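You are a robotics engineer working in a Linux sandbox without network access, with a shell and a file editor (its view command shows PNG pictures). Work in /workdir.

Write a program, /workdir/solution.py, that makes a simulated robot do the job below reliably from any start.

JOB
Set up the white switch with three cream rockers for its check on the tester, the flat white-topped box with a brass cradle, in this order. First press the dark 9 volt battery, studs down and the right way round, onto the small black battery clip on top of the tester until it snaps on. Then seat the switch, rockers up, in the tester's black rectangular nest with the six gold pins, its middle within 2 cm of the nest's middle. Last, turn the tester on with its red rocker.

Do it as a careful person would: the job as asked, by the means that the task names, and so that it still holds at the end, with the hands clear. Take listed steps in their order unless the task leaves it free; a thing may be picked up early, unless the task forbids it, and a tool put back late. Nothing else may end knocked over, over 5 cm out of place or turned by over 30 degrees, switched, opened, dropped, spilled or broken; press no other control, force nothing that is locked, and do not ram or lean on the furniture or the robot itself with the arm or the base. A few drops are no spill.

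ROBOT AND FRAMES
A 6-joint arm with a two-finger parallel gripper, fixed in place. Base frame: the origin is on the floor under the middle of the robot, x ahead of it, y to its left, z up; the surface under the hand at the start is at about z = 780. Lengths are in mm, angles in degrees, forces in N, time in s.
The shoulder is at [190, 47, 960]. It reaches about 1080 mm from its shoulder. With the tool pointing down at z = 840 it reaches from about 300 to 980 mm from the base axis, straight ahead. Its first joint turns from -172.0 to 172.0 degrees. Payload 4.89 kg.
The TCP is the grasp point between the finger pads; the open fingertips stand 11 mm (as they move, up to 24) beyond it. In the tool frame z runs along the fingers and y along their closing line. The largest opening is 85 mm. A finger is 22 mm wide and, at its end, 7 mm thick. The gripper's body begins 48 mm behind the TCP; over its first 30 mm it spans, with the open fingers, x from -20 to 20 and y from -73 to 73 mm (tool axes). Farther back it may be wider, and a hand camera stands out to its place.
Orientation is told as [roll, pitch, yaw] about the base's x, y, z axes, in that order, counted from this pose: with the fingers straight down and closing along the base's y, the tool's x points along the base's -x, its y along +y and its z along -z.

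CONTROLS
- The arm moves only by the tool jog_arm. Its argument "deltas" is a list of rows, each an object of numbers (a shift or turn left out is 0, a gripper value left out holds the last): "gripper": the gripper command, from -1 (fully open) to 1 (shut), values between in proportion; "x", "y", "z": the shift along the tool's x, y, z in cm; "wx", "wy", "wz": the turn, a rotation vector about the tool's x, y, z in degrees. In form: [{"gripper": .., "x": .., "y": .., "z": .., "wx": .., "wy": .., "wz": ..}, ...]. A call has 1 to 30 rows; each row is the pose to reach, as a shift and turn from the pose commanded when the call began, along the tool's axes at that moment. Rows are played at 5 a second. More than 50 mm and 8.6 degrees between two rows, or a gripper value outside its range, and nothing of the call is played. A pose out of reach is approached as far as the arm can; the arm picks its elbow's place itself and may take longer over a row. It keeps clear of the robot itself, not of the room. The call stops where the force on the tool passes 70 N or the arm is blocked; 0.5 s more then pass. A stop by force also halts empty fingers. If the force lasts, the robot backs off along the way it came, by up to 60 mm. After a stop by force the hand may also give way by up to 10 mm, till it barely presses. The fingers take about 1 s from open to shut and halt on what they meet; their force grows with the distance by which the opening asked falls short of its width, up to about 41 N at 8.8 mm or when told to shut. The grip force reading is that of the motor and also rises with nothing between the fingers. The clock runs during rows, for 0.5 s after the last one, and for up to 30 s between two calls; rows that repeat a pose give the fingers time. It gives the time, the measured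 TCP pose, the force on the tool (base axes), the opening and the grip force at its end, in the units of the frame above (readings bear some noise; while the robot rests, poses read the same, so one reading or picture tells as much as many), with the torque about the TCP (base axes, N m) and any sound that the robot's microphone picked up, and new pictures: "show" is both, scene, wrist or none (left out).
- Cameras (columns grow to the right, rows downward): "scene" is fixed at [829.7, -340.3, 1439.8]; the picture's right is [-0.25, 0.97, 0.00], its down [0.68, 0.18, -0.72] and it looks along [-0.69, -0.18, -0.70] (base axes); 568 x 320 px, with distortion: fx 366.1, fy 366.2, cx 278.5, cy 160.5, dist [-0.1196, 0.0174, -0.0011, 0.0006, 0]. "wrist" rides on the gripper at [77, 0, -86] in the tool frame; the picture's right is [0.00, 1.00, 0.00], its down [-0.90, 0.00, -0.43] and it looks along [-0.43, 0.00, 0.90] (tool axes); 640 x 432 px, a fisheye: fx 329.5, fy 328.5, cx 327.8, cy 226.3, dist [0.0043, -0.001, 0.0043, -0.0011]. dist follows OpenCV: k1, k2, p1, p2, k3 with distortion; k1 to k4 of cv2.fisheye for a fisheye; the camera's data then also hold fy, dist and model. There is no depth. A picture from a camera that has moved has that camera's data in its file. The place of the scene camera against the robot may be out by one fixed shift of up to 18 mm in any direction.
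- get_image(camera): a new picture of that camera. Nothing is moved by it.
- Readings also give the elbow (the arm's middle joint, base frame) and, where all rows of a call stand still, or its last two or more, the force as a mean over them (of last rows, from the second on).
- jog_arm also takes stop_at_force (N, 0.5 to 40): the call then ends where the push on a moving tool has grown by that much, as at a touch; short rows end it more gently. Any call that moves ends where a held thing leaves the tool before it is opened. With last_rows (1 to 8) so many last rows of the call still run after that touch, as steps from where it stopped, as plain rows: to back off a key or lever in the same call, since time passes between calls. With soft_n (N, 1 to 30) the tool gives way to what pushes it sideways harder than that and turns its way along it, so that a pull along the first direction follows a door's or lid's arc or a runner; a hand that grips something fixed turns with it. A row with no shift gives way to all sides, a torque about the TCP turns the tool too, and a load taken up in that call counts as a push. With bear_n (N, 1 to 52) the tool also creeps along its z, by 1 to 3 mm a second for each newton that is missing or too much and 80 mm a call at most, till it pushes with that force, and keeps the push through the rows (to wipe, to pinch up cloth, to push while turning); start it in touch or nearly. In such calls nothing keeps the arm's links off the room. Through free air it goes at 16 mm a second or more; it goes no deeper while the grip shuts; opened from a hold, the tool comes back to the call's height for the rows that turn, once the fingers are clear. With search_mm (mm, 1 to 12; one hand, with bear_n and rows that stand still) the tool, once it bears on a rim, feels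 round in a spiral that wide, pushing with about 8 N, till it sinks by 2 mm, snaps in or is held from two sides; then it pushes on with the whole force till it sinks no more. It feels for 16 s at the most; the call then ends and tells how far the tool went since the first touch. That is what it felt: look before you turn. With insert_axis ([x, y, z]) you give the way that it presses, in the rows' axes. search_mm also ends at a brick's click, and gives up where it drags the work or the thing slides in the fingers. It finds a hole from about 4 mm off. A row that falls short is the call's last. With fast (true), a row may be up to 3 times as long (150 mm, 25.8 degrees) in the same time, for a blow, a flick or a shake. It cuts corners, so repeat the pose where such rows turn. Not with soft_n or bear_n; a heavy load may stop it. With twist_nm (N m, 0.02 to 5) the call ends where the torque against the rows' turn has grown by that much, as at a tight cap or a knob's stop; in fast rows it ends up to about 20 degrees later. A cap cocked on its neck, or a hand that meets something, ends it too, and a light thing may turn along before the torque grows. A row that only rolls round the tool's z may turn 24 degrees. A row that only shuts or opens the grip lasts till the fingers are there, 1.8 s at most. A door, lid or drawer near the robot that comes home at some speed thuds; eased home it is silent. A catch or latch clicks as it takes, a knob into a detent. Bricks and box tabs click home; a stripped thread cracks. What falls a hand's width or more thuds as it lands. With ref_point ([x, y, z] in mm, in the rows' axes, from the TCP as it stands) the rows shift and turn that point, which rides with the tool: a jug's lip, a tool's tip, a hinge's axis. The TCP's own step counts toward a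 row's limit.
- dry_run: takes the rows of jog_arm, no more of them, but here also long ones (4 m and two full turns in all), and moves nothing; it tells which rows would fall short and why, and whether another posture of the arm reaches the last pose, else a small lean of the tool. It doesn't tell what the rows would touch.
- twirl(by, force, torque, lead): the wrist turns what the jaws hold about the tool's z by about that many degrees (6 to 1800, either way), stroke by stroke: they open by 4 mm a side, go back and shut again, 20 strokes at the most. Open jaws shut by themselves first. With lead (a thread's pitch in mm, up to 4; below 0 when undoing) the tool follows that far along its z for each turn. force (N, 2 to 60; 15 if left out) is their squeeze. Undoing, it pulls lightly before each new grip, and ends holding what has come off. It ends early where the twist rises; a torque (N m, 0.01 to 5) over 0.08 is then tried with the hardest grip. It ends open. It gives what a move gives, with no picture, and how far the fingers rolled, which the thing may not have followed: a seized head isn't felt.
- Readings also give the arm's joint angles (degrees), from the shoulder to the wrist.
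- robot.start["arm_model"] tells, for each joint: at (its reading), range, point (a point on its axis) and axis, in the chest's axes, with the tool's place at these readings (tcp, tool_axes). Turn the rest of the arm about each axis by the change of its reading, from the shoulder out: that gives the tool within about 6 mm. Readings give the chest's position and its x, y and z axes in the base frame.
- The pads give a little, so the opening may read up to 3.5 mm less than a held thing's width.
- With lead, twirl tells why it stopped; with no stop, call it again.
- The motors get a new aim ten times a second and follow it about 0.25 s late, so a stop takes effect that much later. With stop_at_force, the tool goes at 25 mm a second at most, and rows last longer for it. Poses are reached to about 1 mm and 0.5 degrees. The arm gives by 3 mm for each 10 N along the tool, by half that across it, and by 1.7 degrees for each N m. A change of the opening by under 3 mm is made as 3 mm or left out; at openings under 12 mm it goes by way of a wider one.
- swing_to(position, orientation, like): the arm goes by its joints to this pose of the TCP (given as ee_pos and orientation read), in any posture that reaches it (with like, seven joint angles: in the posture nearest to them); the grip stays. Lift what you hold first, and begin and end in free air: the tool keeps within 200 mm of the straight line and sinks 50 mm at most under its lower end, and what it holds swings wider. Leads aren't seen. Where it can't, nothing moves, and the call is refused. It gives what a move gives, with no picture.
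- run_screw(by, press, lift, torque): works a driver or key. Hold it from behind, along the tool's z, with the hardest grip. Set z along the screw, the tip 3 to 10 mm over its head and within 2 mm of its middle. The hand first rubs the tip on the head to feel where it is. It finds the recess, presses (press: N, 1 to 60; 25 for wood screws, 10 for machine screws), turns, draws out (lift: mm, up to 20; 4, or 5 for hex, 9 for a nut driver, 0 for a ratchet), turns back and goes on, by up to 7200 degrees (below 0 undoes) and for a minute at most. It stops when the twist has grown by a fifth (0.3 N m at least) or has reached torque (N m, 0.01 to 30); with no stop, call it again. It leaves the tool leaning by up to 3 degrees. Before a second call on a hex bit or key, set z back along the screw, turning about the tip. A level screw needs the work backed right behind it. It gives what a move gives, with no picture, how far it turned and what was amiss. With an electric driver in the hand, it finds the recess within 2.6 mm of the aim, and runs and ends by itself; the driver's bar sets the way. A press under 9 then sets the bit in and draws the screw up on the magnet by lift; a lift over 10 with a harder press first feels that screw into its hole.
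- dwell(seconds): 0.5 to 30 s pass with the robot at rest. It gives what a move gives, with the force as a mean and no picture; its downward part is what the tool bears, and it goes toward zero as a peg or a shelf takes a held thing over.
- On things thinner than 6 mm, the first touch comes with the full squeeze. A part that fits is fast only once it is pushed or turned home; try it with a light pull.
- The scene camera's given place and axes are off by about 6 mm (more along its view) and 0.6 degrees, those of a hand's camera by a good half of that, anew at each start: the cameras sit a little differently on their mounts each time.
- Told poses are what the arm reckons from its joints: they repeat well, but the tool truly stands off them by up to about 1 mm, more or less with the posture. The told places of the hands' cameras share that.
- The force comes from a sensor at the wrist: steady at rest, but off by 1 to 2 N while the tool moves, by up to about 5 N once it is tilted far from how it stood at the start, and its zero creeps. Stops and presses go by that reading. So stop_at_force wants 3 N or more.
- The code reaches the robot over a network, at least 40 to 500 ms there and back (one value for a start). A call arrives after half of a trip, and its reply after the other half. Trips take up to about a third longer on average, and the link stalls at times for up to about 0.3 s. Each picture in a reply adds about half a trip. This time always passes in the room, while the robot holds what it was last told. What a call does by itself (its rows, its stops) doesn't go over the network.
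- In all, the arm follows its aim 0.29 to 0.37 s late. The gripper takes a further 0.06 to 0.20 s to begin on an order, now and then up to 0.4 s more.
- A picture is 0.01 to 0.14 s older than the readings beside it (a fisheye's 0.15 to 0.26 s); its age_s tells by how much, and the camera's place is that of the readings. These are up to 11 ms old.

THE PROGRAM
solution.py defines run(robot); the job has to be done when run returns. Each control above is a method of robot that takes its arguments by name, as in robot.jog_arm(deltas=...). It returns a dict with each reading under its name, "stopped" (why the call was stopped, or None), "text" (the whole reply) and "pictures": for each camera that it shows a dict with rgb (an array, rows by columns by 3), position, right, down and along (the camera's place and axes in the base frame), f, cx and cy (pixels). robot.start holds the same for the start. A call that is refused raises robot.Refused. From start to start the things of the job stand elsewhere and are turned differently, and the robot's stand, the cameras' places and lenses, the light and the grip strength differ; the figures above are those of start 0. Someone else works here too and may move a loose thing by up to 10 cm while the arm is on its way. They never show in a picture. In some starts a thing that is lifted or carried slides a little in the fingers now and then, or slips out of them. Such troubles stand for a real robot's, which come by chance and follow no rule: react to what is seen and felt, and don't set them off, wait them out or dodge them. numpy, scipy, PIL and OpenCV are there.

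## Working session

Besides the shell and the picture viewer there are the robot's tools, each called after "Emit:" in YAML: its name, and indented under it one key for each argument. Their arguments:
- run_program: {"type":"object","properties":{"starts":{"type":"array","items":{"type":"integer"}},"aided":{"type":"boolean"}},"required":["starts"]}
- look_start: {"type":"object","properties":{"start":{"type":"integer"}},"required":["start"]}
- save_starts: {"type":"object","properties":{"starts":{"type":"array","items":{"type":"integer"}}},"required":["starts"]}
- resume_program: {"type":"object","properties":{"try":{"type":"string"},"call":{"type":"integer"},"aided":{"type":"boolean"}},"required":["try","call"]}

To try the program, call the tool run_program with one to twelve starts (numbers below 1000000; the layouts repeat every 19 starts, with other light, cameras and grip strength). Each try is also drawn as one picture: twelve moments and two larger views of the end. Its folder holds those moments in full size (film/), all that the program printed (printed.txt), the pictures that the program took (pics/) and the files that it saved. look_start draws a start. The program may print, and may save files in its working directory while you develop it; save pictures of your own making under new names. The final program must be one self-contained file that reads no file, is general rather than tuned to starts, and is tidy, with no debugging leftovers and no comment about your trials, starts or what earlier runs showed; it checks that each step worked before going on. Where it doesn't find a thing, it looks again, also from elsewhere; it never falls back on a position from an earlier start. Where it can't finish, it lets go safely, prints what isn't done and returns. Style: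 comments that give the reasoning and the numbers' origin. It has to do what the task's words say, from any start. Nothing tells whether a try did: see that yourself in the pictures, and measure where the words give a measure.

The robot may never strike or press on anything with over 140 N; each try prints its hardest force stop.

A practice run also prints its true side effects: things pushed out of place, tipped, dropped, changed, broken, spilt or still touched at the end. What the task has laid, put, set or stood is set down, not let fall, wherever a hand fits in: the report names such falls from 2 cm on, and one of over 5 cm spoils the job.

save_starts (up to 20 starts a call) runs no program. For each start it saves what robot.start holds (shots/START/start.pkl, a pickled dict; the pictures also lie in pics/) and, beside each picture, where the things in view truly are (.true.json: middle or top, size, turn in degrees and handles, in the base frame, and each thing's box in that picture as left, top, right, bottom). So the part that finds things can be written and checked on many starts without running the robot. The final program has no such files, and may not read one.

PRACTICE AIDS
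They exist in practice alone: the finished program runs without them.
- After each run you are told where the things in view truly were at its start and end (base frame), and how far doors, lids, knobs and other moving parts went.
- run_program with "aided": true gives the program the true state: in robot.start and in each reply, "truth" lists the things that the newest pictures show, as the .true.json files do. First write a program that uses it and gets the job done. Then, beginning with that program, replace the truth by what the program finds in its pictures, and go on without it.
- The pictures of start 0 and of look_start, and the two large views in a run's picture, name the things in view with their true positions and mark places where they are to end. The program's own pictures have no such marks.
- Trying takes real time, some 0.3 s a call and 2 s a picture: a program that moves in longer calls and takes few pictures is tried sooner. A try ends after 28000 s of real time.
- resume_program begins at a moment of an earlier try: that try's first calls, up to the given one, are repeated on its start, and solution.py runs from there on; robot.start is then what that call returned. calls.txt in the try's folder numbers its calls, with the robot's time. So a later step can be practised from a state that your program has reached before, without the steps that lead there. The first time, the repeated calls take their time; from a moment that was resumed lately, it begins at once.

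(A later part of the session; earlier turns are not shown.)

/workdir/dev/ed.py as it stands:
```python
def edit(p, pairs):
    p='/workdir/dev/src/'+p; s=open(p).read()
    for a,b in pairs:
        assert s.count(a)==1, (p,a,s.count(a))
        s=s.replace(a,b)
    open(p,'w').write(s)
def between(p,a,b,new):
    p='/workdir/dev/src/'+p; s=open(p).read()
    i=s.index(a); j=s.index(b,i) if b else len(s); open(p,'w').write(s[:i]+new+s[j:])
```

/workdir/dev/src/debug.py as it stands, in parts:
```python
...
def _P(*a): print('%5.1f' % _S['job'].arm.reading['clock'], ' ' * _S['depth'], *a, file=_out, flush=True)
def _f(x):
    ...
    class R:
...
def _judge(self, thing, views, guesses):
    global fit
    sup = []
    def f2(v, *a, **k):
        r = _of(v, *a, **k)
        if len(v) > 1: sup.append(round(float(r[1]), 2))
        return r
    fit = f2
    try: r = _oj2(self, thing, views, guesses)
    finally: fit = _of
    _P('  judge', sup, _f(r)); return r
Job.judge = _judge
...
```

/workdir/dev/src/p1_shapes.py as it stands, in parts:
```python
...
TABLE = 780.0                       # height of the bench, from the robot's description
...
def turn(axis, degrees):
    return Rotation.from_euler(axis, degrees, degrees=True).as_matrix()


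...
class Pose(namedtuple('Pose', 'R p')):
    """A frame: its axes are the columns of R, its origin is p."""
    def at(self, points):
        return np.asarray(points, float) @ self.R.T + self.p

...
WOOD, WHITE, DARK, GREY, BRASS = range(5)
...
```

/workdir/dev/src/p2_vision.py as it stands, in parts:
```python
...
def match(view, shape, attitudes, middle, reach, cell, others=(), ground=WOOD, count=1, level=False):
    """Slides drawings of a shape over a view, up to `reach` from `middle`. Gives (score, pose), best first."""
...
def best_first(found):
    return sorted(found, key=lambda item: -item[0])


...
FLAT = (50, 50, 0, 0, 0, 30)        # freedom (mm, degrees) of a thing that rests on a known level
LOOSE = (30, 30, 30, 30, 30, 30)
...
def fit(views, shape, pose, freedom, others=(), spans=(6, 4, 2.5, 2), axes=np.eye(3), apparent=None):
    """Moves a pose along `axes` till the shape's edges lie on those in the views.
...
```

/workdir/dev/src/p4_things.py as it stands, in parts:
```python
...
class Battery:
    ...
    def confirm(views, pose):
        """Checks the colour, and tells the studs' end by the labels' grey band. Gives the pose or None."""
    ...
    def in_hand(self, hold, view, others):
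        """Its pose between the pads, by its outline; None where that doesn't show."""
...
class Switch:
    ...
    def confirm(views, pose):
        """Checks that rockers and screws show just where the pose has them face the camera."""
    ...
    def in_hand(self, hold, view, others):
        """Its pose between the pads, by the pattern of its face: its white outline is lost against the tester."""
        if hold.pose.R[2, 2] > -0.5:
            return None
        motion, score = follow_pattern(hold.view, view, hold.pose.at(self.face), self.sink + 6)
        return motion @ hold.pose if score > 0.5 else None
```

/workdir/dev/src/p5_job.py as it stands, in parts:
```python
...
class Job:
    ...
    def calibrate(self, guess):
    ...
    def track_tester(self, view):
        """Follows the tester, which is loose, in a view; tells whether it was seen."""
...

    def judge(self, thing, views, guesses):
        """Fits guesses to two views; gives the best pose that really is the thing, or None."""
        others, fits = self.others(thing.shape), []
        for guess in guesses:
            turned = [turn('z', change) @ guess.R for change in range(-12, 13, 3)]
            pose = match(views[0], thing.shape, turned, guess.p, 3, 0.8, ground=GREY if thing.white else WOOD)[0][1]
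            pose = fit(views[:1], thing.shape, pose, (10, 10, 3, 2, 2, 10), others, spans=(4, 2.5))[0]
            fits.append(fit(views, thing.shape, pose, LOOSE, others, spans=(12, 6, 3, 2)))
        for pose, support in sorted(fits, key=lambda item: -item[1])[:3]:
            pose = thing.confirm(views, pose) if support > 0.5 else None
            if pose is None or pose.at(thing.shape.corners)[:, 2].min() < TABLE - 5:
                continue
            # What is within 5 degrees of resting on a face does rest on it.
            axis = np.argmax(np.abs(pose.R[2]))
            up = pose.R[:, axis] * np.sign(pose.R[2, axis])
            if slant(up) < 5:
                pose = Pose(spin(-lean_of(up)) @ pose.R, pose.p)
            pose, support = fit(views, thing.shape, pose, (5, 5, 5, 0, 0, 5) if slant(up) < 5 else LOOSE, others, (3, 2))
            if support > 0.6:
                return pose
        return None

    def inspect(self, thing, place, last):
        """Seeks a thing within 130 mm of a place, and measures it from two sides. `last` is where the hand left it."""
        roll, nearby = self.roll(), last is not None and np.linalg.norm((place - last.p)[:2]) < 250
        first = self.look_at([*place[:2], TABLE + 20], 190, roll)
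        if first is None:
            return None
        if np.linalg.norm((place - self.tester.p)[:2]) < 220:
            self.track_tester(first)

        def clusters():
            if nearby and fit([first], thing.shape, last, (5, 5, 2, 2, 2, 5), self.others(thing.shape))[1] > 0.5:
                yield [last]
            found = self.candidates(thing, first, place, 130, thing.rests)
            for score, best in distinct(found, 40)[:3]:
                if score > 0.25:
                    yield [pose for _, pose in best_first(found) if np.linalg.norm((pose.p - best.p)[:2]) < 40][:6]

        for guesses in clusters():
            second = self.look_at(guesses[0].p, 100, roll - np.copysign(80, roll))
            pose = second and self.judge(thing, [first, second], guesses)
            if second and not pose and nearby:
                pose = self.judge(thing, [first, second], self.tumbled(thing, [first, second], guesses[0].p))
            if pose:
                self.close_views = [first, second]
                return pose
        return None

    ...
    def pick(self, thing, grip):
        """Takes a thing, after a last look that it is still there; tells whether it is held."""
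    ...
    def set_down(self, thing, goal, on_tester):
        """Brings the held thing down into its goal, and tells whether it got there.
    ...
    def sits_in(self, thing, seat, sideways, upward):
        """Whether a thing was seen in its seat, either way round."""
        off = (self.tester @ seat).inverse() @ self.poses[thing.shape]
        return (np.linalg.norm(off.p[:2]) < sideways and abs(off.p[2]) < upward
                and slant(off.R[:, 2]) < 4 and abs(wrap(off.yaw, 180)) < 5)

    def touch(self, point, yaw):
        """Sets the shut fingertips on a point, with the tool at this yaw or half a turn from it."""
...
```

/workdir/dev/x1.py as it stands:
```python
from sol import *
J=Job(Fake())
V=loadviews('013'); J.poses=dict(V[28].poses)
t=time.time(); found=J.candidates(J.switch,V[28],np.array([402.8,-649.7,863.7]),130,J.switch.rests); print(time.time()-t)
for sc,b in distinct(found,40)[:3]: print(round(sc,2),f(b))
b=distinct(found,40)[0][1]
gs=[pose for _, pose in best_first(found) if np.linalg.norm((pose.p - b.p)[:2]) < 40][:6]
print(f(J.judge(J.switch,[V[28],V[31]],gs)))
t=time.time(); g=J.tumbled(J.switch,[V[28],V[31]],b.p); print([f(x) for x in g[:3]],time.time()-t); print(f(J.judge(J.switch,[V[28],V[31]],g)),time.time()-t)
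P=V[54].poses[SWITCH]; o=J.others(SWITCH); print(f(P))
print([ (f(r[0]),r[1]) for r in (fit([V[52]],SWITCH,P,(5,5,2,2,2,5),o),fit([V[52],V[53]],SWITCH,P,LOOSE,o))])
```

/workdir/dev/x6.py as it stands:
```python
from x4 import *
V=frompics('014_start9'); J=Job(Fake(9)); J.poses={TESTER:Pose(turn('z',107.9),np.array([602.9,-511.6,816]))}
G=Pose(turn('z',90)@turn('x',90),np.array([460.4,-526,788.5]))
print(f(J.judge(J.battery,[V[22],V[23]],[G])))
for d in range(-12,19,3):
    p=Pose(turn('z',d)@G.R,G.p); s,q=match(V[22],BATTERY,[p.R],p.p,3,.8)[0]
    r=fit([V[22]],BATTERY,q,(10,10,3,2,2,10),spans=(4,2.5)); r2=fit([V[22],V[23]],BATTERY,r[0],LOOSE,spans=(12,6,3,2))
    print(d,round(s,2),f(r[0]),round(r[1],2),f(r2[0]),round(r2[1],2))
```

```bash
cd /workdir/dev && python - <<'EOF'
from ed import *
between('p5_job.py',"    def judge(self","    def inspect(self",'''    def judge(self, thing, views, guesses):
        """Fits guesses to two views; gives the best pose that really is the thing, or None."""
        shape, others, fits = thing.shape, self.others(thing.shape), []
        for guess in guesses:
            turned = [turn('z', change) @ guess.R for change in range(-12, 13, 3)]
            pose = match(views[0], shape, turned, guess.p, 3, 0.8, ground=GREY if thing.white else WOOD)[0][1]
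            pose = fit(views[:1], shape, pose, FLAT, others, spans=(4, 2.5))[0]
            level, support = fit(views, shape, pose, (30, 30, 30, 0, 0, 30), others, spans=(12, 6, 3, 2))
            # Most things rest on a face, and a free tilt always fits a little better, so it has to earn its place.
            fits.append((support + 0.12 * (np.abs(level.R[2]).max() > 0.9999), support, level))
            for start in (pose, level):
                tilted, support = fit(views, shape, start, LOOSE, others, spans=(12, 6, 3, 2))
                fits.append((support, support, tilted))
        for _, support, pose in best_first(fits)[:5]:
            pose = thing.confirm(views, pose) if support > 0.58 else None
            if pose and pose.at(shape.corners)[:, 2].min() > TABLE - 5:
                for attitude, height in thing.rests:        # on the bench, its height is known
                    if abs(pose.R[2] @ attitude[2]) > 0.9999 and abs(pose.p[2] - TABLE - height) < 3.5:
                        return fit(views, shape, Pose(pose.R, np.r_[pose.p[:2], TABLE + height]), FLAT, others)[0]
                return pose
        return None

''')
edit('debug.py',[("_P('  judge', sup, _f(r))","_P('  judge', [max(sup[k:k + 3]) for k in range(0, len(sup), 3)], _f(r))")])
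EOF
python x6.py | head -1; python x1.py | sed -n 5,7p; ./build.sh src/debug.py
cat > show.sh <<'EOF'
#!/bin/bash
# show.sh RUN: the notable lines of each start's log
for d in /workdir/runs/$1_start*; do echo "== $(basename $d) $(tail -1 $d/printed.txt) t=$(tail -1 $d/dbg.txt | cut -c1-6)"; grep "Traceback\|Error\|left the\|-> None v\|in_hand.*-> None\|pick.*False\|set_down.*False\|track_tester.*False\|touch.*False\|sits_in.*False\|lamp.*False\|missed\|calibrate.*False\|free_spots\|SHORT" $d/dbg.txt | sed -e 's/; the comm.*//' -e 's/  */ /g' | cut -c1-${2:-150}; done
EOF
chmod +x show.sh
```

```text
<[ 461.4 -527.2  788.5] y99.0 t90.0>
<[ 400.8 -647.7  845.7] y67.5 t13.8>
['<[ 400.8 -655.1  835.1] y-114.0 t164.4>', '<[ 400.8 -655.1  835.1] y66.0 t164.5>', '<[ 399.8 -654.2  838.4] y-112.6 t13.9>'] 5.72334623336792
<[ 400.8 -647.7  845.7] y-112.5 t13.9> 7.853902339935303
1433 ../solution.py
```

Emit:
run_program:
  starts: [9,10,3,4,6,7,12,13]
  aided: true

```text
start 9: the program ran to its end; ended at 236 s after 135 calls; force stops 0; side effects: none; picture: runs/015_start9/film.png
truly, at the start (base frame, mm): continuity tester middle [603.0, -512.0, 810.0], turned 107.0 degrees; white triple switch middle [229.0, -652.0, 792.0], turned 177.0 degrees; tester nest top [617.0, -581.0, 816.0], turned 107.0 degrees; tester power switch middle [623.0, -418.0, 819.0], turned to -7.0 degrees (shut -7.0, open 7.0); 9 volt battery middle [250.0, -580.0, 803.0], turned 180.0 degrees
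truly, at the end (base frame, mm): continuity tester middle [602.0, -512.0, 810.0], turned 108.0 degrees; white triple switch middle [616.0, -581.0, 828.0], turned -72.0 degrees; tester nest top [617.0, -581.0, 816.0], turned 108.0 degrees; tester power switch middle [622.0, -417.0, 819.0], turned to 7.0 degrees (shut -7.0, open 7.0); white switch second rocker middle [616.0, -581.0, 840.0], turned to 7.0 degrees (shut -7.0, open 7.0); white switch first rocker middle [635.0, -574.0, 840.0], turned to -7.0 degrees (shut -7.0, open 7.0); white switch third rocker middle [598.0, -587.0, 840.0], turned to 7.0 degrees (shut -7.0, open 7.0); 9 volt battery middle [537.0, -442.0, 841.0], turned 108.0 degrees; cream surface socket middle [558.0, -799.0, 800.0], turned -174.0 degrees; tall blue housing middle [885.0, -715.0, 812.0], turned 166.0 degrees
truly, parts that move: tester power switch turns from -7 (shut) to 7 (open) degrees: -7 at the start, -7 to 7 on the way, 7 at the end; white switch third rocker turns from -7 (shut) to 7 (open) degrees: 7 at the start, 7 to 7 on the way, 7 at the end; white switch second rocker turns from -7 (shut) to 7 (open) degrees: 7 at the start, 7 to 7 on the way, 7 at the end; white switch first rocker turns from -7 (shut) to 7 (open) degrees: -7 at the start, -7 to -7 on the way, -7 at the end; pliers handle turns from 0 (shut) to 30 (open) degrees: 0 at the start, 0 to 0 on the way, 0 at the end; sprung contact pin slides from 0 (shut) to 2 (open) mm: -0 at the start, -0 to -0 on the way, -0 at the end; earth terminal screw turns from 0 (shut) to 540 (open) degrees: 0 at the start, 0 to 0 on the way, 0 at the end; neutral terminal screw turns from 0 (shut) to 540 (open) degrees: 0 at the start, 0 to 0 on the way, 0 at the end
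Done: find the tester
Done: snap the battery onto the clip
Done: seat the switch in the nest
Done: turn the tester on

start 10: the program ran to its end; ended at 317 s after 145 calls; force stops 0; side effects: none; picture: runs/015_start10/film.png
truly, at the start (base frame, mm): continuity tester middle [483.0, -526.0, 810.0], turned -110.0 degrees; white triple switch middle [122.0, -664.0, 792.0], turned 177.0 degrees; tester nest top [514.0, -463.0, 816.0], turned -110.0 degrees; tester power switch middle [410.0, -589.0, 819.0], turned to -7.0 degrees (shut -7.0, open 7.0); 9 volt battery middle [250.0, -580.0, 803.0], turned 180.0 degrees; white switch third rocker middle [123.0, -645.0, 804.0], turned to 7.0 degrees (shut -7.0, open 7.0); white switch second rocker middle [122.0, -664.0, 804.0], turned to 7.0 degrees (shut -7.0, open 7.0); white switch first rocker middle [121.0, -683.0, 804.0], turned to -7.0 degrees (shut -7.0, open 7.0)
truly, at the end (base frame, mm): continuity tester middle [483.0, -526.0, 810.0], turned -110.0 degrees; white triple switch middle [514.0, -463.0, 828.0], turned -110.0 degrees; tester nest top [514.0, -463.0, 816.0], turned -110.0 degrees; tester power switch middle [410.0, -589.0, 819.0], turned to 7.0 degrees (shut -7.0, open 7.0); white switch second rocker middle [514.0, -463.0, 840.0], turned to 7.0 degrees (shut -7.0, open 7.0); white switch third rocker middle [496.0, -457.0, 840.0], turned to 7.0 degrees (shut -7.0, open 7.0); white switch first rocker middle [533.0, -470.0, 840.0], turned to -7.0 degrees (shut -7.0, open 7.0); 9 volt battery middle [492.0, -622.0, 841.0], turned -110.0 degrees; cream surface socket middle [558.0, -799.0, 800.0], turned -174.0 degrees; single-stripped white lead middle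 [237.0, -815.0, 782.0], turned 102.0 degrees
truly, parts that move: tester power switch turns from -7 (shut) to 7 (open) degrees: -7 at the start, -7 to 7 on the way, 7 at the end; white switch third rocker turns from -7 (shut) to 7 (open) degrees: 7 at the start, 7 to 7 on the way, 7 at the end; white switch second rocker turns from -7 (shut) to 7 (open) degrees: 7 at the start, 7 to 7 on the way, 7 at the end; white switch first rocker turns from -7 (shut) to 7 (open) degrees: -7 at the start, -7 to -7 on the way, -7 at the end; earth terminal screw turns from 0 (shut) to 540 (open) degrees: 0 at the start, 0 to 0 on the way, 0 at the end; live terminal screw turns from 0 (shut) to 540 (open) degrees: 0 at the start, 0 to 0 on the way, 0 at the end; neutral terminal screw turns from 0 (shut) to 540 (open) degrees: 0 at the start, 0 to 0 on the way, 0 at the end; lamp terminal screw turns from 0 (shut) to 540 (open) degrees: 0 at the start, 0 to 0 on the way, 0 at the end
Done: find the tester
Done: snap the battery onto the clip
Done: seat the switch in the nest
Done: turn the tester on

start 3: the program ran to its end; ended at 320 s after 188 calls; force stops 0; side effects: none; picture: runs/015_start3/film.png
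truly, at the start (base frame, mm): continuity tester middle [418.0, -580.0, 810.0], turned 84.0 degrees; white triple switch middle [433.0, -787.0, 792.0], turned 177.0 degrees; tester nest top [403.0, -649.0, 816.0], turned 84.0 degrees; tester power switch middle [474.0, -502.0, 819.0], turned to -7.0 degrees (shut -7.0, open 7.0); white cable middle [-150.0, -804.0, 792.0]; light blue cable middle [-109.0, -776.0, 788.0]; pliers handle middle [-75.0, -703.0, 789.0], turned to 0.0 degrees (shut 0.0, open 30.0); dark blue cable middle [-160.0, -852.0, 783.0]; dark red cable middle [-189.0, -863.0, 788.0]; orange combination pliers middle [-45.0, -713.0, 789.0], turned -69.0 degrees; royal blue cable middle [-223.0, -902.0, 802.0]; royal blue wire coil middle [-210.0, -912.0, 804.0]; black wire coil middle [-224.0, -904.0, 801.0]; short red wire middle [-15.0, -870.0, 782.0], turned 177.0 degrees; dark red wire coil middle [-114.0, -937.0, 787.0]; white cable middle [-171.0, -929.0, 782.0]
truly, at the end (base frame, mm): continuity tester middle [418.0, -580.0, 810.0], turned 84.0 degrees; white triple switch middle [402.0, -649.0, 828.0], turned -96.0 degrees; tester nest top [403.0, -649.0, 816.0], turned 84.0 degrees; tester power switch middle [474.0, -502.0, 819.0], turned to 7.0 degrees (shut -7.0, open 7.0); white switch second rocker middle [402.0, -649.0, 840.0], turned to 7.0 degrees (shut -7.0, open 7.0); white switch first rocker middle [422.0, -651.0, 840.0], turned to -7.0 degrees (shut -7.0, open 7.0); white switch third rocker middle [383.0, -647.0, 840.0], turned to 7.0 degrees (shut -7.0, open 7.0); 9 volt battery middle [386.0, -489.0, 841.0], turned 84.0 degrees; cream surface socket middle [558.0, -749.0, 800.0], turned -174.0 degrees; single-stripped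 white lead middle [237.0, -765.0, 782.0], turned 102.0 degrees; clear-handled screwdriver middle [195.0, -784.0, 788.0], turned -73.0 degrees; single-stripped blue lead middle [220.0, -812.0, 782.0], turned 89.0 degrees; hooked white wire middle [274.0, -861.0, 782.0], turned 29.0 degrees; short white wire middle [295.0, -913.0, 829.0], turned -59.0 degrees; short green wire middle [359.0, -918.0, 811.0], turned -135.0 degrees; short green wire middle [369.0, -920.0, 809.0], turned -148.0 degrees
truly, parts that move: tester power switch turns from -7 (shut) to 7 (open) degrees: -7 at the start, -7 to 7 on the way, 7 at the end; pliers handle turns from 0 (shut) to 30 (open) degrees: 0 at the start, 0 to 0 on the way, 0 at the end; white switch third rocker turns from -7 (shut) to 7 (open) degrees: 7 at the start, 7 to 7 on the way, 7 at the end; white switch second rocker turns from -7 (shut) to 7 (open) degrees: 7 at the start, 7 to 7 on the way, 7 at the end; white switch first rocker turns from -7 (shut) to 7 (open) degrees: -7 at the start, -7 to -7 on the way, -7 at the end; earth terminal screw turns from 0 (shut) to 540 (open) degrees: 0 at the start, 0 to 0 on the way, 0 at the end; live terminal screw turns from 0 (shut) to 540 (open) degrees: 0 at the start, 0 to 0 on the way, 0 at the end; sprung contact pin slides from 0 (shut) to 2 (open) mm: -0 at the start, -0 to -0 on the way, -0 at the end
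Done: find the tester
Done: snap the battery onto the clip
Done: seat the switch in the nest
Done: turn the tester on

start 4: the program ran to its end; ended at 235 s after 128 calls; force stops 0; side effects: none; picture: runs/015_start4/film.png
truly, at the start (base frame, mm): continuity tester middle [470.0, -454.0, 810.0], turned 76.0 degrees; white triple switch middle [323.0, -675.0, 792.0], turned 177.0 degrees; tester nest top [446.0, -520.0, 816.0], turned 76.0 degrees; tester power switch middle [536.0, -384.0, 819.0], turned to -7.0 degrees (shut -7.0, open 7.0); 9 volt battery middle [250.0, -530.0, 803.0], turned 180.0 degrees; short red wire middle [-16.0, -645.0, 782.0], turned 154.0 degrees; orange combination pliers middle [-45.0, -713.0, 789.0], turned -69.0 degrees; pliers handle middle [-75.0, -703.0, 789.0], turned to 0.0 degrees (shut 0.0, open 30.0); clear-handled screwdriver middle [195.0, -784.0, 788.0], turned -73.0 degrees; white switch third rocker middle [324.0, -656.0, 804.0], turned to 7.0 degrees (shut -7.0, open 7.0); white switch second rocker middle [323.0, -675.0, 804.0], turned to 7.0 degrees (shut -7.0, open 7.0); single-stripped white lead middle [237.0, -765.0, 782.0], turned 102.0 degrees; white switch first rocker middle [322.0, -694.0, 804.0], turned to -7.0 degrees (shut -7.0, open 7.0); short red wire middle [-4.0, -800.0, 782.0], turned 63.0 degrees; single-stripped blue lead middle [220.0, -812.0, 782.0], turned 89.0 degrees; blue insulation offcut middle [2.0, -825.0, 782.0], turned 40.0 degrees
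truly, at the end (base frame, mm): continuity tester middle [470.0, -455.0, 810.0], turned 77.0 degrees; white triple switch middle [446.0, -521.0, 828.0], turned -103.0 degrees; tester nest top [446.0, -521.0, 816.0], turned 77.0 degrees; tester power switch middle [535.0, -384.0, 819.0], turned to 7.0 degrees (shut -7.0, open 7.0); white switch second rocker middle [445.0, -521.0, 840.0], turned to 7.0 degrees (shut -7.0, open 7.0); white switch first rocker middle [464.0, -526.0, 840.0], turned to -7.0 degrees (shut -7.0, open 7.0); white switch third rocker middle [427.0, -517.0, 840.0], turned to 7.0 degrees (shut -7.0, open 7.0); 9 volt battery middle [450.0, -360.0, 841.0], turned 76.0 degrees; cream surface socket middle [558.0, -749.0, 800.0], turned -174.0 degrees
truly, parts that move: tester power switch turns from -7 (shut) to 7 (open) degrees: -7 at the start, -7 to 7 on the way, 7 at the end; pliers handle turns from 0 (shut) to 30 (open) degrees: 0 at the start, 0 to 0 on the way, 0 at the end; white switch third rocker turns from -7 (shut) to 7 (open) degrees: 7 at the start, 7 to 7 on the way, 7 at the end; white switch second rocker turns from -7 (shut) to 7 (open) degrees: 7 at the start, 7 to 7 on the way, 7 at the end; white switch first rocker turns from -7 (shut) to 7 (open) degrees: -7 at the start, -7 to -7 on the way, -7 at the end; sprung contact pin slides from 0 (shut) to 2 (open) mm: -0 at the start, -0 to -0 on the way, -0 at the end
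Done: find the tester
Done: snap the battery onto the clip
Done: seat the switch in the nest
Done: turn the tester on

start 6: the program ran to its end; ended at 209 s after 99 calls; force stops 0; side effects: none; picture: runs/015_start6/film.png
truly, at the start (base frame, mm): continuity tester middle [588.0, -456.0, 810.0], turned 124.0 degrees; white triple switch middle [295.0, -721.0, 792.0], turned 177.0 degrees; tester nest top [621.0, -518.0, 816.0], turned 124.0 degrees; tester power switch middle [580.0, -360.0, 819.0], turned to -7.0 degrees (shut -7.0, open 7.0); short red wire middle [-17.0, -645.0, 782.0], turned 154.0 degrees; orange combination pliers middle [-45.0, -713.0, 789.0], turned -69.0 degrees; pliers handle middle [-75.0, -703.0, 789.0], turned to 0.0 degrees (shut 0.0, open 30.0); light blue cable middle [-109.0, -776.0, 788.0]; short red wire middle [-4.0, -800.0, 782.0], turned 63.0 degrees; 9 volt battery middle [250.0, -530.0, 803.0], turned 180.0 degrees; blue insulation offcut middle [2.0, -825.0, 782.0], turned 40.0 degrees; white cable middle [-150.0, -804.0, 792.0]; clear-handled screwdriver middle [195.0, -784.0, 788.0], turned -73.0 degrees; short red wire middle [35.0, -834.0, 781.0], turned -149.0 degrees; copper snippet middle [4.0, -847.0, 781.0], turned -168.0 degrees; short red wire middle [-15.0, -870.0, 782.0], turned 177.0 degrees
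truly, at the end (base frame, mm): continuity tester middle [588.0, -456.0, 810.0], turned 124.0 degrees; white triple switch middle [620.0, -519.0, 828.0], turned 124.0 degrees; tester nest top [621.0, -518.0, 816.0], turned 124.0 degrees; tester power switch middle [580.0, -360.0, 819.0], turned to 7.0 degrees (shut -7.0, open 7.0); white switch third rocker middle [636.0, -508.0, 840.0], turned to 7.0 degrees (shut -7.0, open 7.0); white switch second rocker middle [620.0, -519.0, 840.0], turned to 7.0 degrees (shut -7.0, open 7.0); white switch first rocker middle [604.0, -530.0, 840.0], turned to -7.0 degrees (shut -7.0, open 7.0); 9 volt battery middle [505.0, -407.0, 841.0], turned 124.0 degrees; cream surface socket middle [558.0, -749.0, 800.0], turned -174.0 degrees; tall blue housing middle [885.0, -665.0, 812.0], turned 166.0 degrees
truly, parts that move: tester power switch turns from -7 (shut) to 7 (open) degrees: -7 at the start, -7 to 7 on the way, 7 at the end; pliers handle turns from 0 (shut) to 30 (open) degrees: 0 at the start, 0 to 0 on the way, 0 at the end; white switch third rocker turns from -7 (shut) to 7 (open) degrees: 7 at the start, 7 to 7 on the way, 7 at the end; white switch second rocker turns from -7 (shut) to 7 (open) degrees: 7 at the start, 7 to 7 on the way, 7 at the end; white switch first rocker turns from -7 (shut) to 7 (open) degrees: -7 at the start, -7 to -7 on the way, -7 at the end; sprung contact pin slides from 0 (shut) to 2 (open) mm: -0 at the start, -0 to -0 on the way, -0 at the end
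Done: find the tester
Done: snap the battery onto the clip
Done: seat the switch in the nest
Done: turn the tester on

start 7: the program ran to its end; ended at 250 s after 142 calls; force stops 0; side effects: none; picture: runs/015_start7/film.png
truly, at the start (base frame, mm): continuity tester middle [526.0, -530.0, 810.0], turned 19.0 degrees; white triple switch middle [315.0, -729.0, 792.0], turned 177.0 degrees; tester nest top [457.0, -545.0, 816.0], turned 19.0 degrees; tester power switch middle [621.0, -548.0, 819.0], turned to -7.0 degrees (shut -7.0, open 7.0); 9 volt battery middle [250.0, -530.0, 803.0], turned 180.0 degrees; short red wire middle [-16.0, -645.0, 782.0], turned 154.0 degrees; orange combination pliers middle [-45.0, -713.0, 789.0], turned -69.0 degrees; pliers handle middle [-75.0, -703.0, 789.0], turned to 0.0 degrees (shut 0.0, open 30.0); clear-handled screwdriver middle [195.0, -784.0, 788.0], turned -73.0 degrees; single-stripped white lead middle [237.0, -765.0, 782.0], turned 102.0 degrees; white switch third rocker middle [316.0, -710.0, 804.0], turned to 7.0 degrees (shut -7.0, open 7.0); short red wire middle [-4.0, -800.0, 782.0], turned 63.0 degrees; light blue cable middle [-109.0, -776.0, 788.0]; white switch second rocker middle [315.0, -729.0, 804.0], turned to 7.0 degrees (shut -7.0, open 7.0)
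truly, at the end (base frame, mm): continuity tester middle [526.0, -529.0, 810.0], turned 20.0 degrees; white triple switch middle [458.0, -545.0, 828.0], turned -161.0 degrees; tester nest top [457.0, -545.0, 816.0], turned 20.0 degrees; tester power switch middle [621.0, -545.0, 819.0], turned to 7.0 degrees (shut -7.0, open 7.0); white switch second rocker middle [458.0, -545.0, 840.0], turned to 7.0 degrees (shut -7.0, open 7.0); white switch first rocker middle [464.0, -564.0, 840.0], turned to -7.0 degrees (shut -7.0, open 7.0); white switch third rocker middle [451.0, -527.0, 840.0], turned to 7.0 degrees (shut -7.0, open 7.0); 9 volt battery middle [594.0, -461.0, 841.0], turned 19.0 degrees; cream surface socket middle [558.0, -749.0, 800.0], turned -174.0 degrees; single-stripped white lead middle [237.0, -765.0, 782.0], turned 102.0 degrees; tall blue housing middle [885.0, -665.0, 812.0], turned 166.0 degrees
truly, parts that move: tester power switch turns from -7 (shut) to 7 (open) degrees: -7 at the start, -7 to 7 on the way, 7 at the end; pliers handle turns from 0 (shut) to 30 (open) degrees: 0 at the start, 0 to 0 on the way, 0 at the end; white switch third rocker turns from -7 (shut) to 7 (open) degrees: 7 at the start, 7 to 7 on the way, 7 at the end; white switch second rocker turns from -7 (shut) to 7 (open) degrees: 7 at the start, 7 to 7 on the way, 7 at the end; white switch first rocker turns from -7 (shut) to 7 (open) degrees: -7 at the start, -7 to -7 on the way, -7 at the end; neutral terminal screw turns from 0 (shut) to 540 (open) degrees: 0 at the start, 0 to 0 on the way, 0 at the end; sprung contact pin slides from 0 (shut) to 2 (open) mm: -0 at the start, -0 to -0 on the way, -0 at the end; earth terminal screw turns from 0 (shut) to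 540 (open) degrees: 0 at the start, 0 to 0 on the way, 0 at the end
Done: find the tester
Done: snap the battery onto the clip
Done: seat the switch in the nest
Done: turn the tester on

start 12: the program ran to its end; ended at 216 s after 92 calls; force stops 0; side effects: none; picture: runs/015_start12/film.png
truly, at the start (base frame, mm): continuity tester middle [419.0, -442.0, 810.0], turned 141.0 degrees; white triple switch middle [58.0, -567.0, 792.0], turned 177.0 degrees; tester nest top [469.0, -492.0, 816.0], turned 141.0 degrees; tester power switch middle [383.0, -352.0, 819.0], turned to -7.0 degrees (shut -7.0, open 7.0); white switch second rocker middle [58.0, -567.0, 804.0], turned to 7.0 degrees (shut -7.0, open 7.0); white switch third rocker middle [59.0, -548.0, 804.0], turned to 7.0 degrees (shut -7.0, open 7.0); white switch first rocker middle [57.0, -586.0, 804.0], turned to -7.0 degrees (shut -7.0, open 7.0); 9 volt battery middle [200.0, -480.0, 803.0], turned 180.0 degrees; clear-handled screwdriver middle [145.0, -734.0, 788.0], turned -73.0 degrees; single-stripped white lead middle [187.0, -715.0, 782.0], turned 102.0 degrees; short red wire middle [-66.0, -595.0, 782.0], turned 154.0 degrees; single-stripped blue lead middle [170.0, -762.0, 782.0], turned 89.0 degrees; orange combination pliers middle [-95.0, -663.0, 789.0], turned -69.0 degrees; red insulation offcut middle [-3.0, -755.0, 782.0], turned 46.0 degrees; copper snippet middle [10.0, -763.0, 781.0], turned 163.0 degrees; half-stripped blue wire middle [139.0, -796.0, 782.0], turned 94.0 degrees
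truly, at the end (base frame, mm): continuity tester middle [419.0, -442.0, 810.0], turned 141.0 degrees; white triple switch middle [469.0, -492.0, 828.0], turned 141.0 degrees; tester nest top [469.0, -492.0, 816.0], turned 141.0 degrees; tester power switch middle [384.0, -352.0, 819.0], turned to 7.0 degrees (shut -7.0, open 7.0); white switch second rocker middle [469.0, -492.0, 840.0], turned to 7.0 degrees (shut -7.0, open 7.0); white switch third rocker middle [481.0, -477.0, 840.0], turned to 7.0 degrees (shut -7.0, open 7.0); white switch first rocker middle [457.0, -507.0, 840.0], turned to -7.0 degrees (shut -7.0, open 7.0); 9 volt battery middle [326.0, -419.0, 841.0], turned 141.0 degrees; cream surface socket middle [508.0, -699.0, 800.0], turned -174.0 degrees; single-stripped white lead middle [187.0, -715.0, 782.0], turned 102.0 degrees
truly, parts that move: tester power switch turns from -7 (shut) to 7 (open) degrees: -7 at the start, -7 to 7 on the way, 7 at the end; white switch second rocker turns from -7 (shut) to 7 (open) degrees: 7 at the start, 7 to 7 on the way, 7 at the end; white switch third rocker turns from -7 (shut) to 7 (open) degrees: 7 at the start, 7 to 7 on the way, 7 at the end; white switch first rocker turns from -7 (shut) to 7 (open) degrees: -7 at the start, -7 to -7 on the way, -7 at the end; pliers handle turns from 0 (shut) to 30 (open) degrees: 0 at the start, 0 to 0 on the way, 0 at the end
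Done: find the tester
Done: snap the battery onto the clip
Done: seat the switch in the nest
Done: turn the tester on

start 13: the program ran to its end; ended at 196 s after 91 calls; force stops 0; side effects: none; picture: runs/015_start13/film.png
truly, at the start (base frame, mm): continuity tester middle [478.0, -496.0, 810.0], turned 154.0 degrees; white triple switch middle [380.0, -792.0, 792.0], turned 177.0 degrees; tester nest top [537.0, -534.0, 816.0], turned 154.0 degrees; tester power switch middle [424.0, -416.0, 819.0], turned to -7.0 degrees (shut -7.0, open 7.0); 9 volt battery middle [250.0, -580.0, 803.0], turned 180.0 degrees; short red wire middle [-16.0, -695.0, 782.0], turned 154.0 degrees; orange combination pliers middle [-45.0, -763.0, 789.0], turned -69.0 degrees; clear-handled screwdriver middle [195.0, -834.0, 788.0], turned -73.0 degrees; pliers handle middle [-75.0, -753.0, 789.0], turned to 0.0 degrees (shut 0.0, open 30.0); single-stripped white lead middle [237.0, -815.0, 782.0], turned 102.0 degrees
truly, at the end (base frame, mm): continuity tester middle [478.0, -496.0, 810.0], turned 154.0 degrees; white triple switch middle [538.0, -534.0, 828.0], turned 153.0 degrees; tester nest top [538.0, -534.0, 816.0], turned 154.0 degrees; tester power switch middle [424.0, -416.0, 819.0], turned to 7.0 degrees (shut -7.0, open 7.0); white switch second rocker middle [538.0, -534.0, 840.0], turned to 7.0 degrees (shut -7.0, open 7.0); white switch third rocker middle [547.0, -516.0, 840.0], turned to 7.0 degrees (shut -7.0, open 7.0); white switch first rocker middle [529.0, -551.0, 840.0], turned to -7.0 degrees (shut -7.0, open 7.0); 9 volt battery middle [382.0, -494.0, 841.0], turned 153.0 degrees; cream surface socket middle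 [558.0, -799.0, 800.0], turned -174.0 degrees
truly, parts that move: tester power switch turns from -7 (shut) to 7 (open) degrees: -7 at the start, -7 to 7 on the way, 7 at the end; pliers handle turns from 0 (shut) to 30 (open) degrees: 0 at the start, 0 to 0 on the way, 0 at the end; white switch third rocker turns from -7 (shut) to 7 (open) degrees: 7 at the start, 7 to 7 on the way, 7 at the end; white switch second rocker turns from -7 (shut) to 7 (open) degrees: 7 at the start, 7 to 7 on the way, 7 at the end; white switch first rocker turns from -7 (shut) to 7 (open) degrees: -7 at the start, -7 to -7 on the way, -7 at the end; live terminal screw turns from 0 (shut) to 540 (open) degrees: 0 at the start, 0 to 0 on the way, 0 at the end; earth terminal screw turns from 0 (shut) to 540 (open) degrees: 0 at the start, 0 to 0 on the way, 0 at the end; lamp terminal screw turns from 0 (shut) to 540 (open) degrees: 0 at the start, 0 to 0 on the way, 0 at the end
Done: find the tester
Done: snap the battery onto the clip
Done: seat the switch in the nest
Done: turn the tester on
```

```bash
cd /workdir/dev; ./show.sh 015 | head -150
```

```text
== 015_start10 Done: turn the tester on t=312.8 
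 67.9 inspect switch [ 557.8 -815.9 803.5] None -> None v7 [5.1s]
199.6 jog {} [120.3, -689.7, 880.3] F [0.4, -0.7, -0.9] w 18.8 stopped in row 5: the held thing left the tool
228.2 jog {} [123.6, -635.5, 886.1] F [0.1, -1.1, -0.3] w 39.2 stopped in row 5: the held thing left the tool
== 015_start12 Done: turn the tester on t=211.7 
== 015_start13 Done: turn the tester on t=192.3 
== 015_start3 Done: turn the tester on t=316.9 
247.7 set_down switch <[ 402.2 -650.3 839.5] y83.4 t0.0> -> False [8.3s]
== 015_start4 Done: turn the tester on t=232.5 
== 015_start6 Done: turn the tester on t=204.9 
== 015_start7 Done: turn the tester on t=246.7 
== 015_start9 Done: turn the tester on t=233.4 
```

```bash
cd /workdir/dev; cat src/p0_head.py src/p1_shapes.py
```

```text
"""Sets up the triple switch on the continuity tester."""
import itertools
from collections import namedtuple

import cv2
import numpy as np
from scipy.ndimage import gaussian_filter1d, map_coordinates
from scipy.optimize import least_squares
from scipy.spatial.transform import Rotation

TABLE = 780.0                       # height of the bench, from the robot's description
UP = np.array([0.0, 0.0, 1.0])
TOOL_DOWN = np.diag([-1.0, 1.0, -1.0])      # the tool's axes at orientation [0, 0, 0]


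def turn(axis, degrees):
    return Rotation.from_euler(axis, degrees, degrees=True).as_matrix()


def spin(vector):
    return Rotation.from_rotvec(vector, degrees=True).as_matrix()


def wrap(degrees, period=360.0):
    return (degrees + period / 2) % period - period / 2


def unit(vector):
    return vector / (np.linalg.norm(vector) + 1e-12)


def heading(vector):
    return np.degrees(np.arctan2(vector[1], vector[0]))


def slant(vector):
    """Angle between a unit vector and the vertical."""
    return np.degrees(np.arccos(np.clip(vector[2], -1, 1)))


def lean_of(vector):
    """The level rotation vector that tips the vertical onto a unit vector."""
    return unit(np.cross(UP, vector)) * slant(vector)


class Pose(namedtuple('Pose', 'R p')):
    """A frame: its axes are the columns of R, its origin is p."""

    def at(self, points):
        return np.asarray(points, float) @ self.R.T + self.p

    def local(self, points):
        return (np.asarray(points, float) - self.p) @ self.R

    def __matmul__(self, other):
        return Pose(self.R @ other.R, self.at(other.p))

    def inverse(self):
        return Pose(self.R.T, -self.p @ self.R)

    def shifted(self, by):
        return Pose(self.R, self.p + by)

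    @property
    def yaw(self):
        return heading(self.R[:, 0])


# ---------------------------------------------------------------- shapes

# Only the signs and rough sizes of the differences between these colours are used.
WOOD, WHITE, DARK, GREY, BRASS = range(5)
COLOURS = np.array([[205, 145, 60], [220, 220, 215], [45, 45, 52], [125, 125, 125], [190, 150, 60]], np.float32)


def rectangle(x, y, half_x, half_y):
    return np.array([[1, -1], [1, 1], [-1, 1], [-1, -1]]) * [half_x, half_y] + [x, y]


def oval(x, y, half_x, half_y):
    """A disc, or a slot along x with round ends."""
    angles = np.radians(np.arange(22.5, 360, 45))
    ring = np.c_[np.cos(angles), np.sin(angles)]
    return ring * half_y * 1.05 + np.sign(ring) * [half_x - half_y, 0] + [x, y]


def patch(outline, z, colour):
    return [(np.c_[outline, np.full(len(outline), z)], colour)]


def prism(outline, low, high, colour):
    """The faces of an upright prism, each counter-clockwise from outside."""
    sides = [(np.array([[*a, low], [*b, low], [*b, high], [*a, high]]), colour)
             for a, b in zip(outline, np.roll(outline, -1, axis=0))]
    return patch(outline[::-1], low, colour) + sides + patch(outline, high, colour)


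def blocks(boxes, colour):
    """The faces of boxes given as (x, y, half x, half y, bottom, top)."""
    return [face for *plan, low, high in boxes for face in prism(rectangle(*plan), low, high, colour)]


class Shape:
    """Convex faces in painting order, sample points along their edges, and the boxes that the hand must miss."""

    def __init__(self, faces, spacing, boxes, shadow_line=-np.inf):
        self.corners = np.vstack([corners for corners, _ in faces])
        self.ends = np.cumsum([0] + [len(corners) for corners, _ in faces])
        self.colours = np.array([colour for _, colour in faces])
        self.normals = np.array([np.cross(c[1] - c[0], c[2] - c[1]) for c, _ in faces])
        samples = []
        for index, (corners, _) in enumerate(faces):
            for a, b in zip(corners, np.roll(corners, -1, axis=0)):
                length = np.linalg.norm(b - a)
                count = max(1, int(length / spacing))
                samples += [[*(a + (b - a) * (k + 0.5) / count), *((b - a) / length), index] for k in range(count)]
        samples = np.array([sample for sample in samples if sample[2] > shadow_line])
        self.samples, self.tangents, self.owners = samples[:, :3], samples[:, 3:6], samples[:, 6].astype(int)
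        self.middles = np.array([[x, y, (low + high) / 2] for x, y, _, _, low, high in boxes])
        self.halves = np.array([[dx, dy, (high - low) / 2] for _, _, dx, dy, low, high in boxes])

    def distance(self, points):
        """From each point (in the shape's frame) to the nearest box; below 0 inside one."""
        beyond = np.abs(points[:, None] - self.middles) - self.halves
        return (np.linalg.norm(np.maximum(beyond, 0), axis=2) + np.minimum(beyond.max(2), 0)).min(1)

    def hides(self, points, eye):
        """Whether the line from each point to the eye (in the shape's frame) runs 2 mm or more through a box."""
        rays = (eye - points) / np.linalg.norm(eye - points, axis=1, keepdims=True) + 1e-9
        walls = [(self.middles + side * self.halves - points[:, None]) / rays[:, None] for side in (-1, 1)]
        return (np.maximum(*walls).min(2) - np.maximum(np.minimum(*walls).max(2), 0) > 2).any(1)


# The sizes of the three things were measured in calibrated pictures of them, and heights also by touch.
# Tester: origin in the middle of its top, x from the nest toward the clip.
TESTER_HEIGHT = 36.0
NEST = np.array([-70.0, 8.0, 0.0])
CLIP = np.array([87.1, 41.2, 0.0])
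ROCKER_ON_END = np.array([93.5, -49.0, 5.0])
READY_LAMP = np.array([56.0, -48.3, 3.0])
BARE_TOP = np.array([48.0, 44.0, 0.0])


def tester_shape():
    x, y = NEST[:2]
    parts = [(*CLIP[:2], 15.0, 9.9, 0, 1.5), (83.9, -47.3, 14.9, 8.4, 0, 2.0)]   # clip, frame of the red rocker
    for side in (-1, 1):
        parts.append((x + side * 25, y, 2.5, 33.9, 0, 13.9))                     # nest walls, slotted at the ends
        parts += [(x + along, y + side * 31.4, half, 2.5, 0, 13.9) for along, half in ((-16.3, 6.1), (0, 3.9), (16.3, 6.1))]
        parts += [(x + side * 32.3, y, 1.4, 11.2, 0, 20.6), (x, y + side * 53.4, 11.2, 1.4, 0, 20.6)]   # guide tabs
    faces = blocks([(0, 0, 109, 69.5, -34, 0)], DARK) + patch(rectangle(0, 0, 108.6, 69.4), 0, WHITE)
    faces += blocks(parts + [(44.9, -7.8, 53.9, 24.4, 0, 24.0)], DARK) + patch(rectangle(44.9, -7.8, 53.5, 21), 24, BRASS)
    # The cradle is a V between two walls.
    parts += [(44.9, -7.8 + side * 22.7, 53.9, 1.7, 0, 24) for side in (-1, 1)]
    parts += [(44.9 + along, -7.8, 6, 22, 0, 6 + abs(along) * 0.375) for along in range(-48, 49, 12)]
    boxes = parts + [(0, 0, 110, 70, -TESTER_HEIGHT, 0), (83.9, -47.3, 12, 6, 0, 7)]
    return Shape(faces, 3.0, boxes, shadow_line=-30)        # its lowest edges are lost in its own shadow


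# Switch: origin in the middle of the plate's face, y along its length.
SWITCH_HEIGHT = 23.5


def switch_shape():
    half = np.array([[29, -38], [29, 38], [16, 50], [-16, 50]])
    body = (0, 0, 22, 28, -SWITCH_HEIGHT, -2)
    faces = blocks([body], WHITE) + prism(np.vstack([half, -half]), -2, 0, WHITE)
    for side in (-1, 1):
        hole = oval(0, side * 41.7, 5.0, 2.7)
        faces += patch(hole, 0, DARK) + patch(hole[::-1], -2, DARK) + patch(oval(0, side * 31.8, 1.3, 1.3), 0, DARK)
        for y in (-19.6, 0, 19.6):
            faces += patch(oval(side * 22.4, y + side * 0.5, 2.6, 2.6), 1.8, GREY)   # screws
    for y in (-19.6, 0, 19.6):                                                   # the gap round each rocker
        faces += patch(rectangle(0, y, 17.7, 6.4), 1.5, GREY) + patch(rectangle(0, y, 16.9, 5.6), 1.5, WHITE)
    return Shape(faces, 1.5, [body, (0, 0, 29, 40, -2, 0), (0, 0, 20, 50, -2, 0), (0, 0, 18, 26, 0, 6)])


# Battery: origin in the middle of its case, studs toward -z, x along the wide faces.
BATTERY_TOP = 21.8
BATTERY_FOOT = 24.7                 # from the origin to the ends of the studs


def battery_shape():
    x, y, z = 12.6, 8.2, BATTERY_TOP                                             # its edges are rounded
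    faces = blocks([(0, 0, x, y, -z, z)], DARK)
    for side in (-1, 1):                                                         # the labels' grey band, by the studs
        faces.append((np.array([[x, y, -z], [-x, y, -z], [-x, y, -10.6], [x, y, -10.6]]) * [side, side, 1], GREY))
    return Shape(faces, 1.2, [(0, 0, 13, 8.5, -BATTERY_FOOT, z)])


TESTER, SWITCH, BATTERY = tester_shape(), switch_shape(), battery_shape()
```

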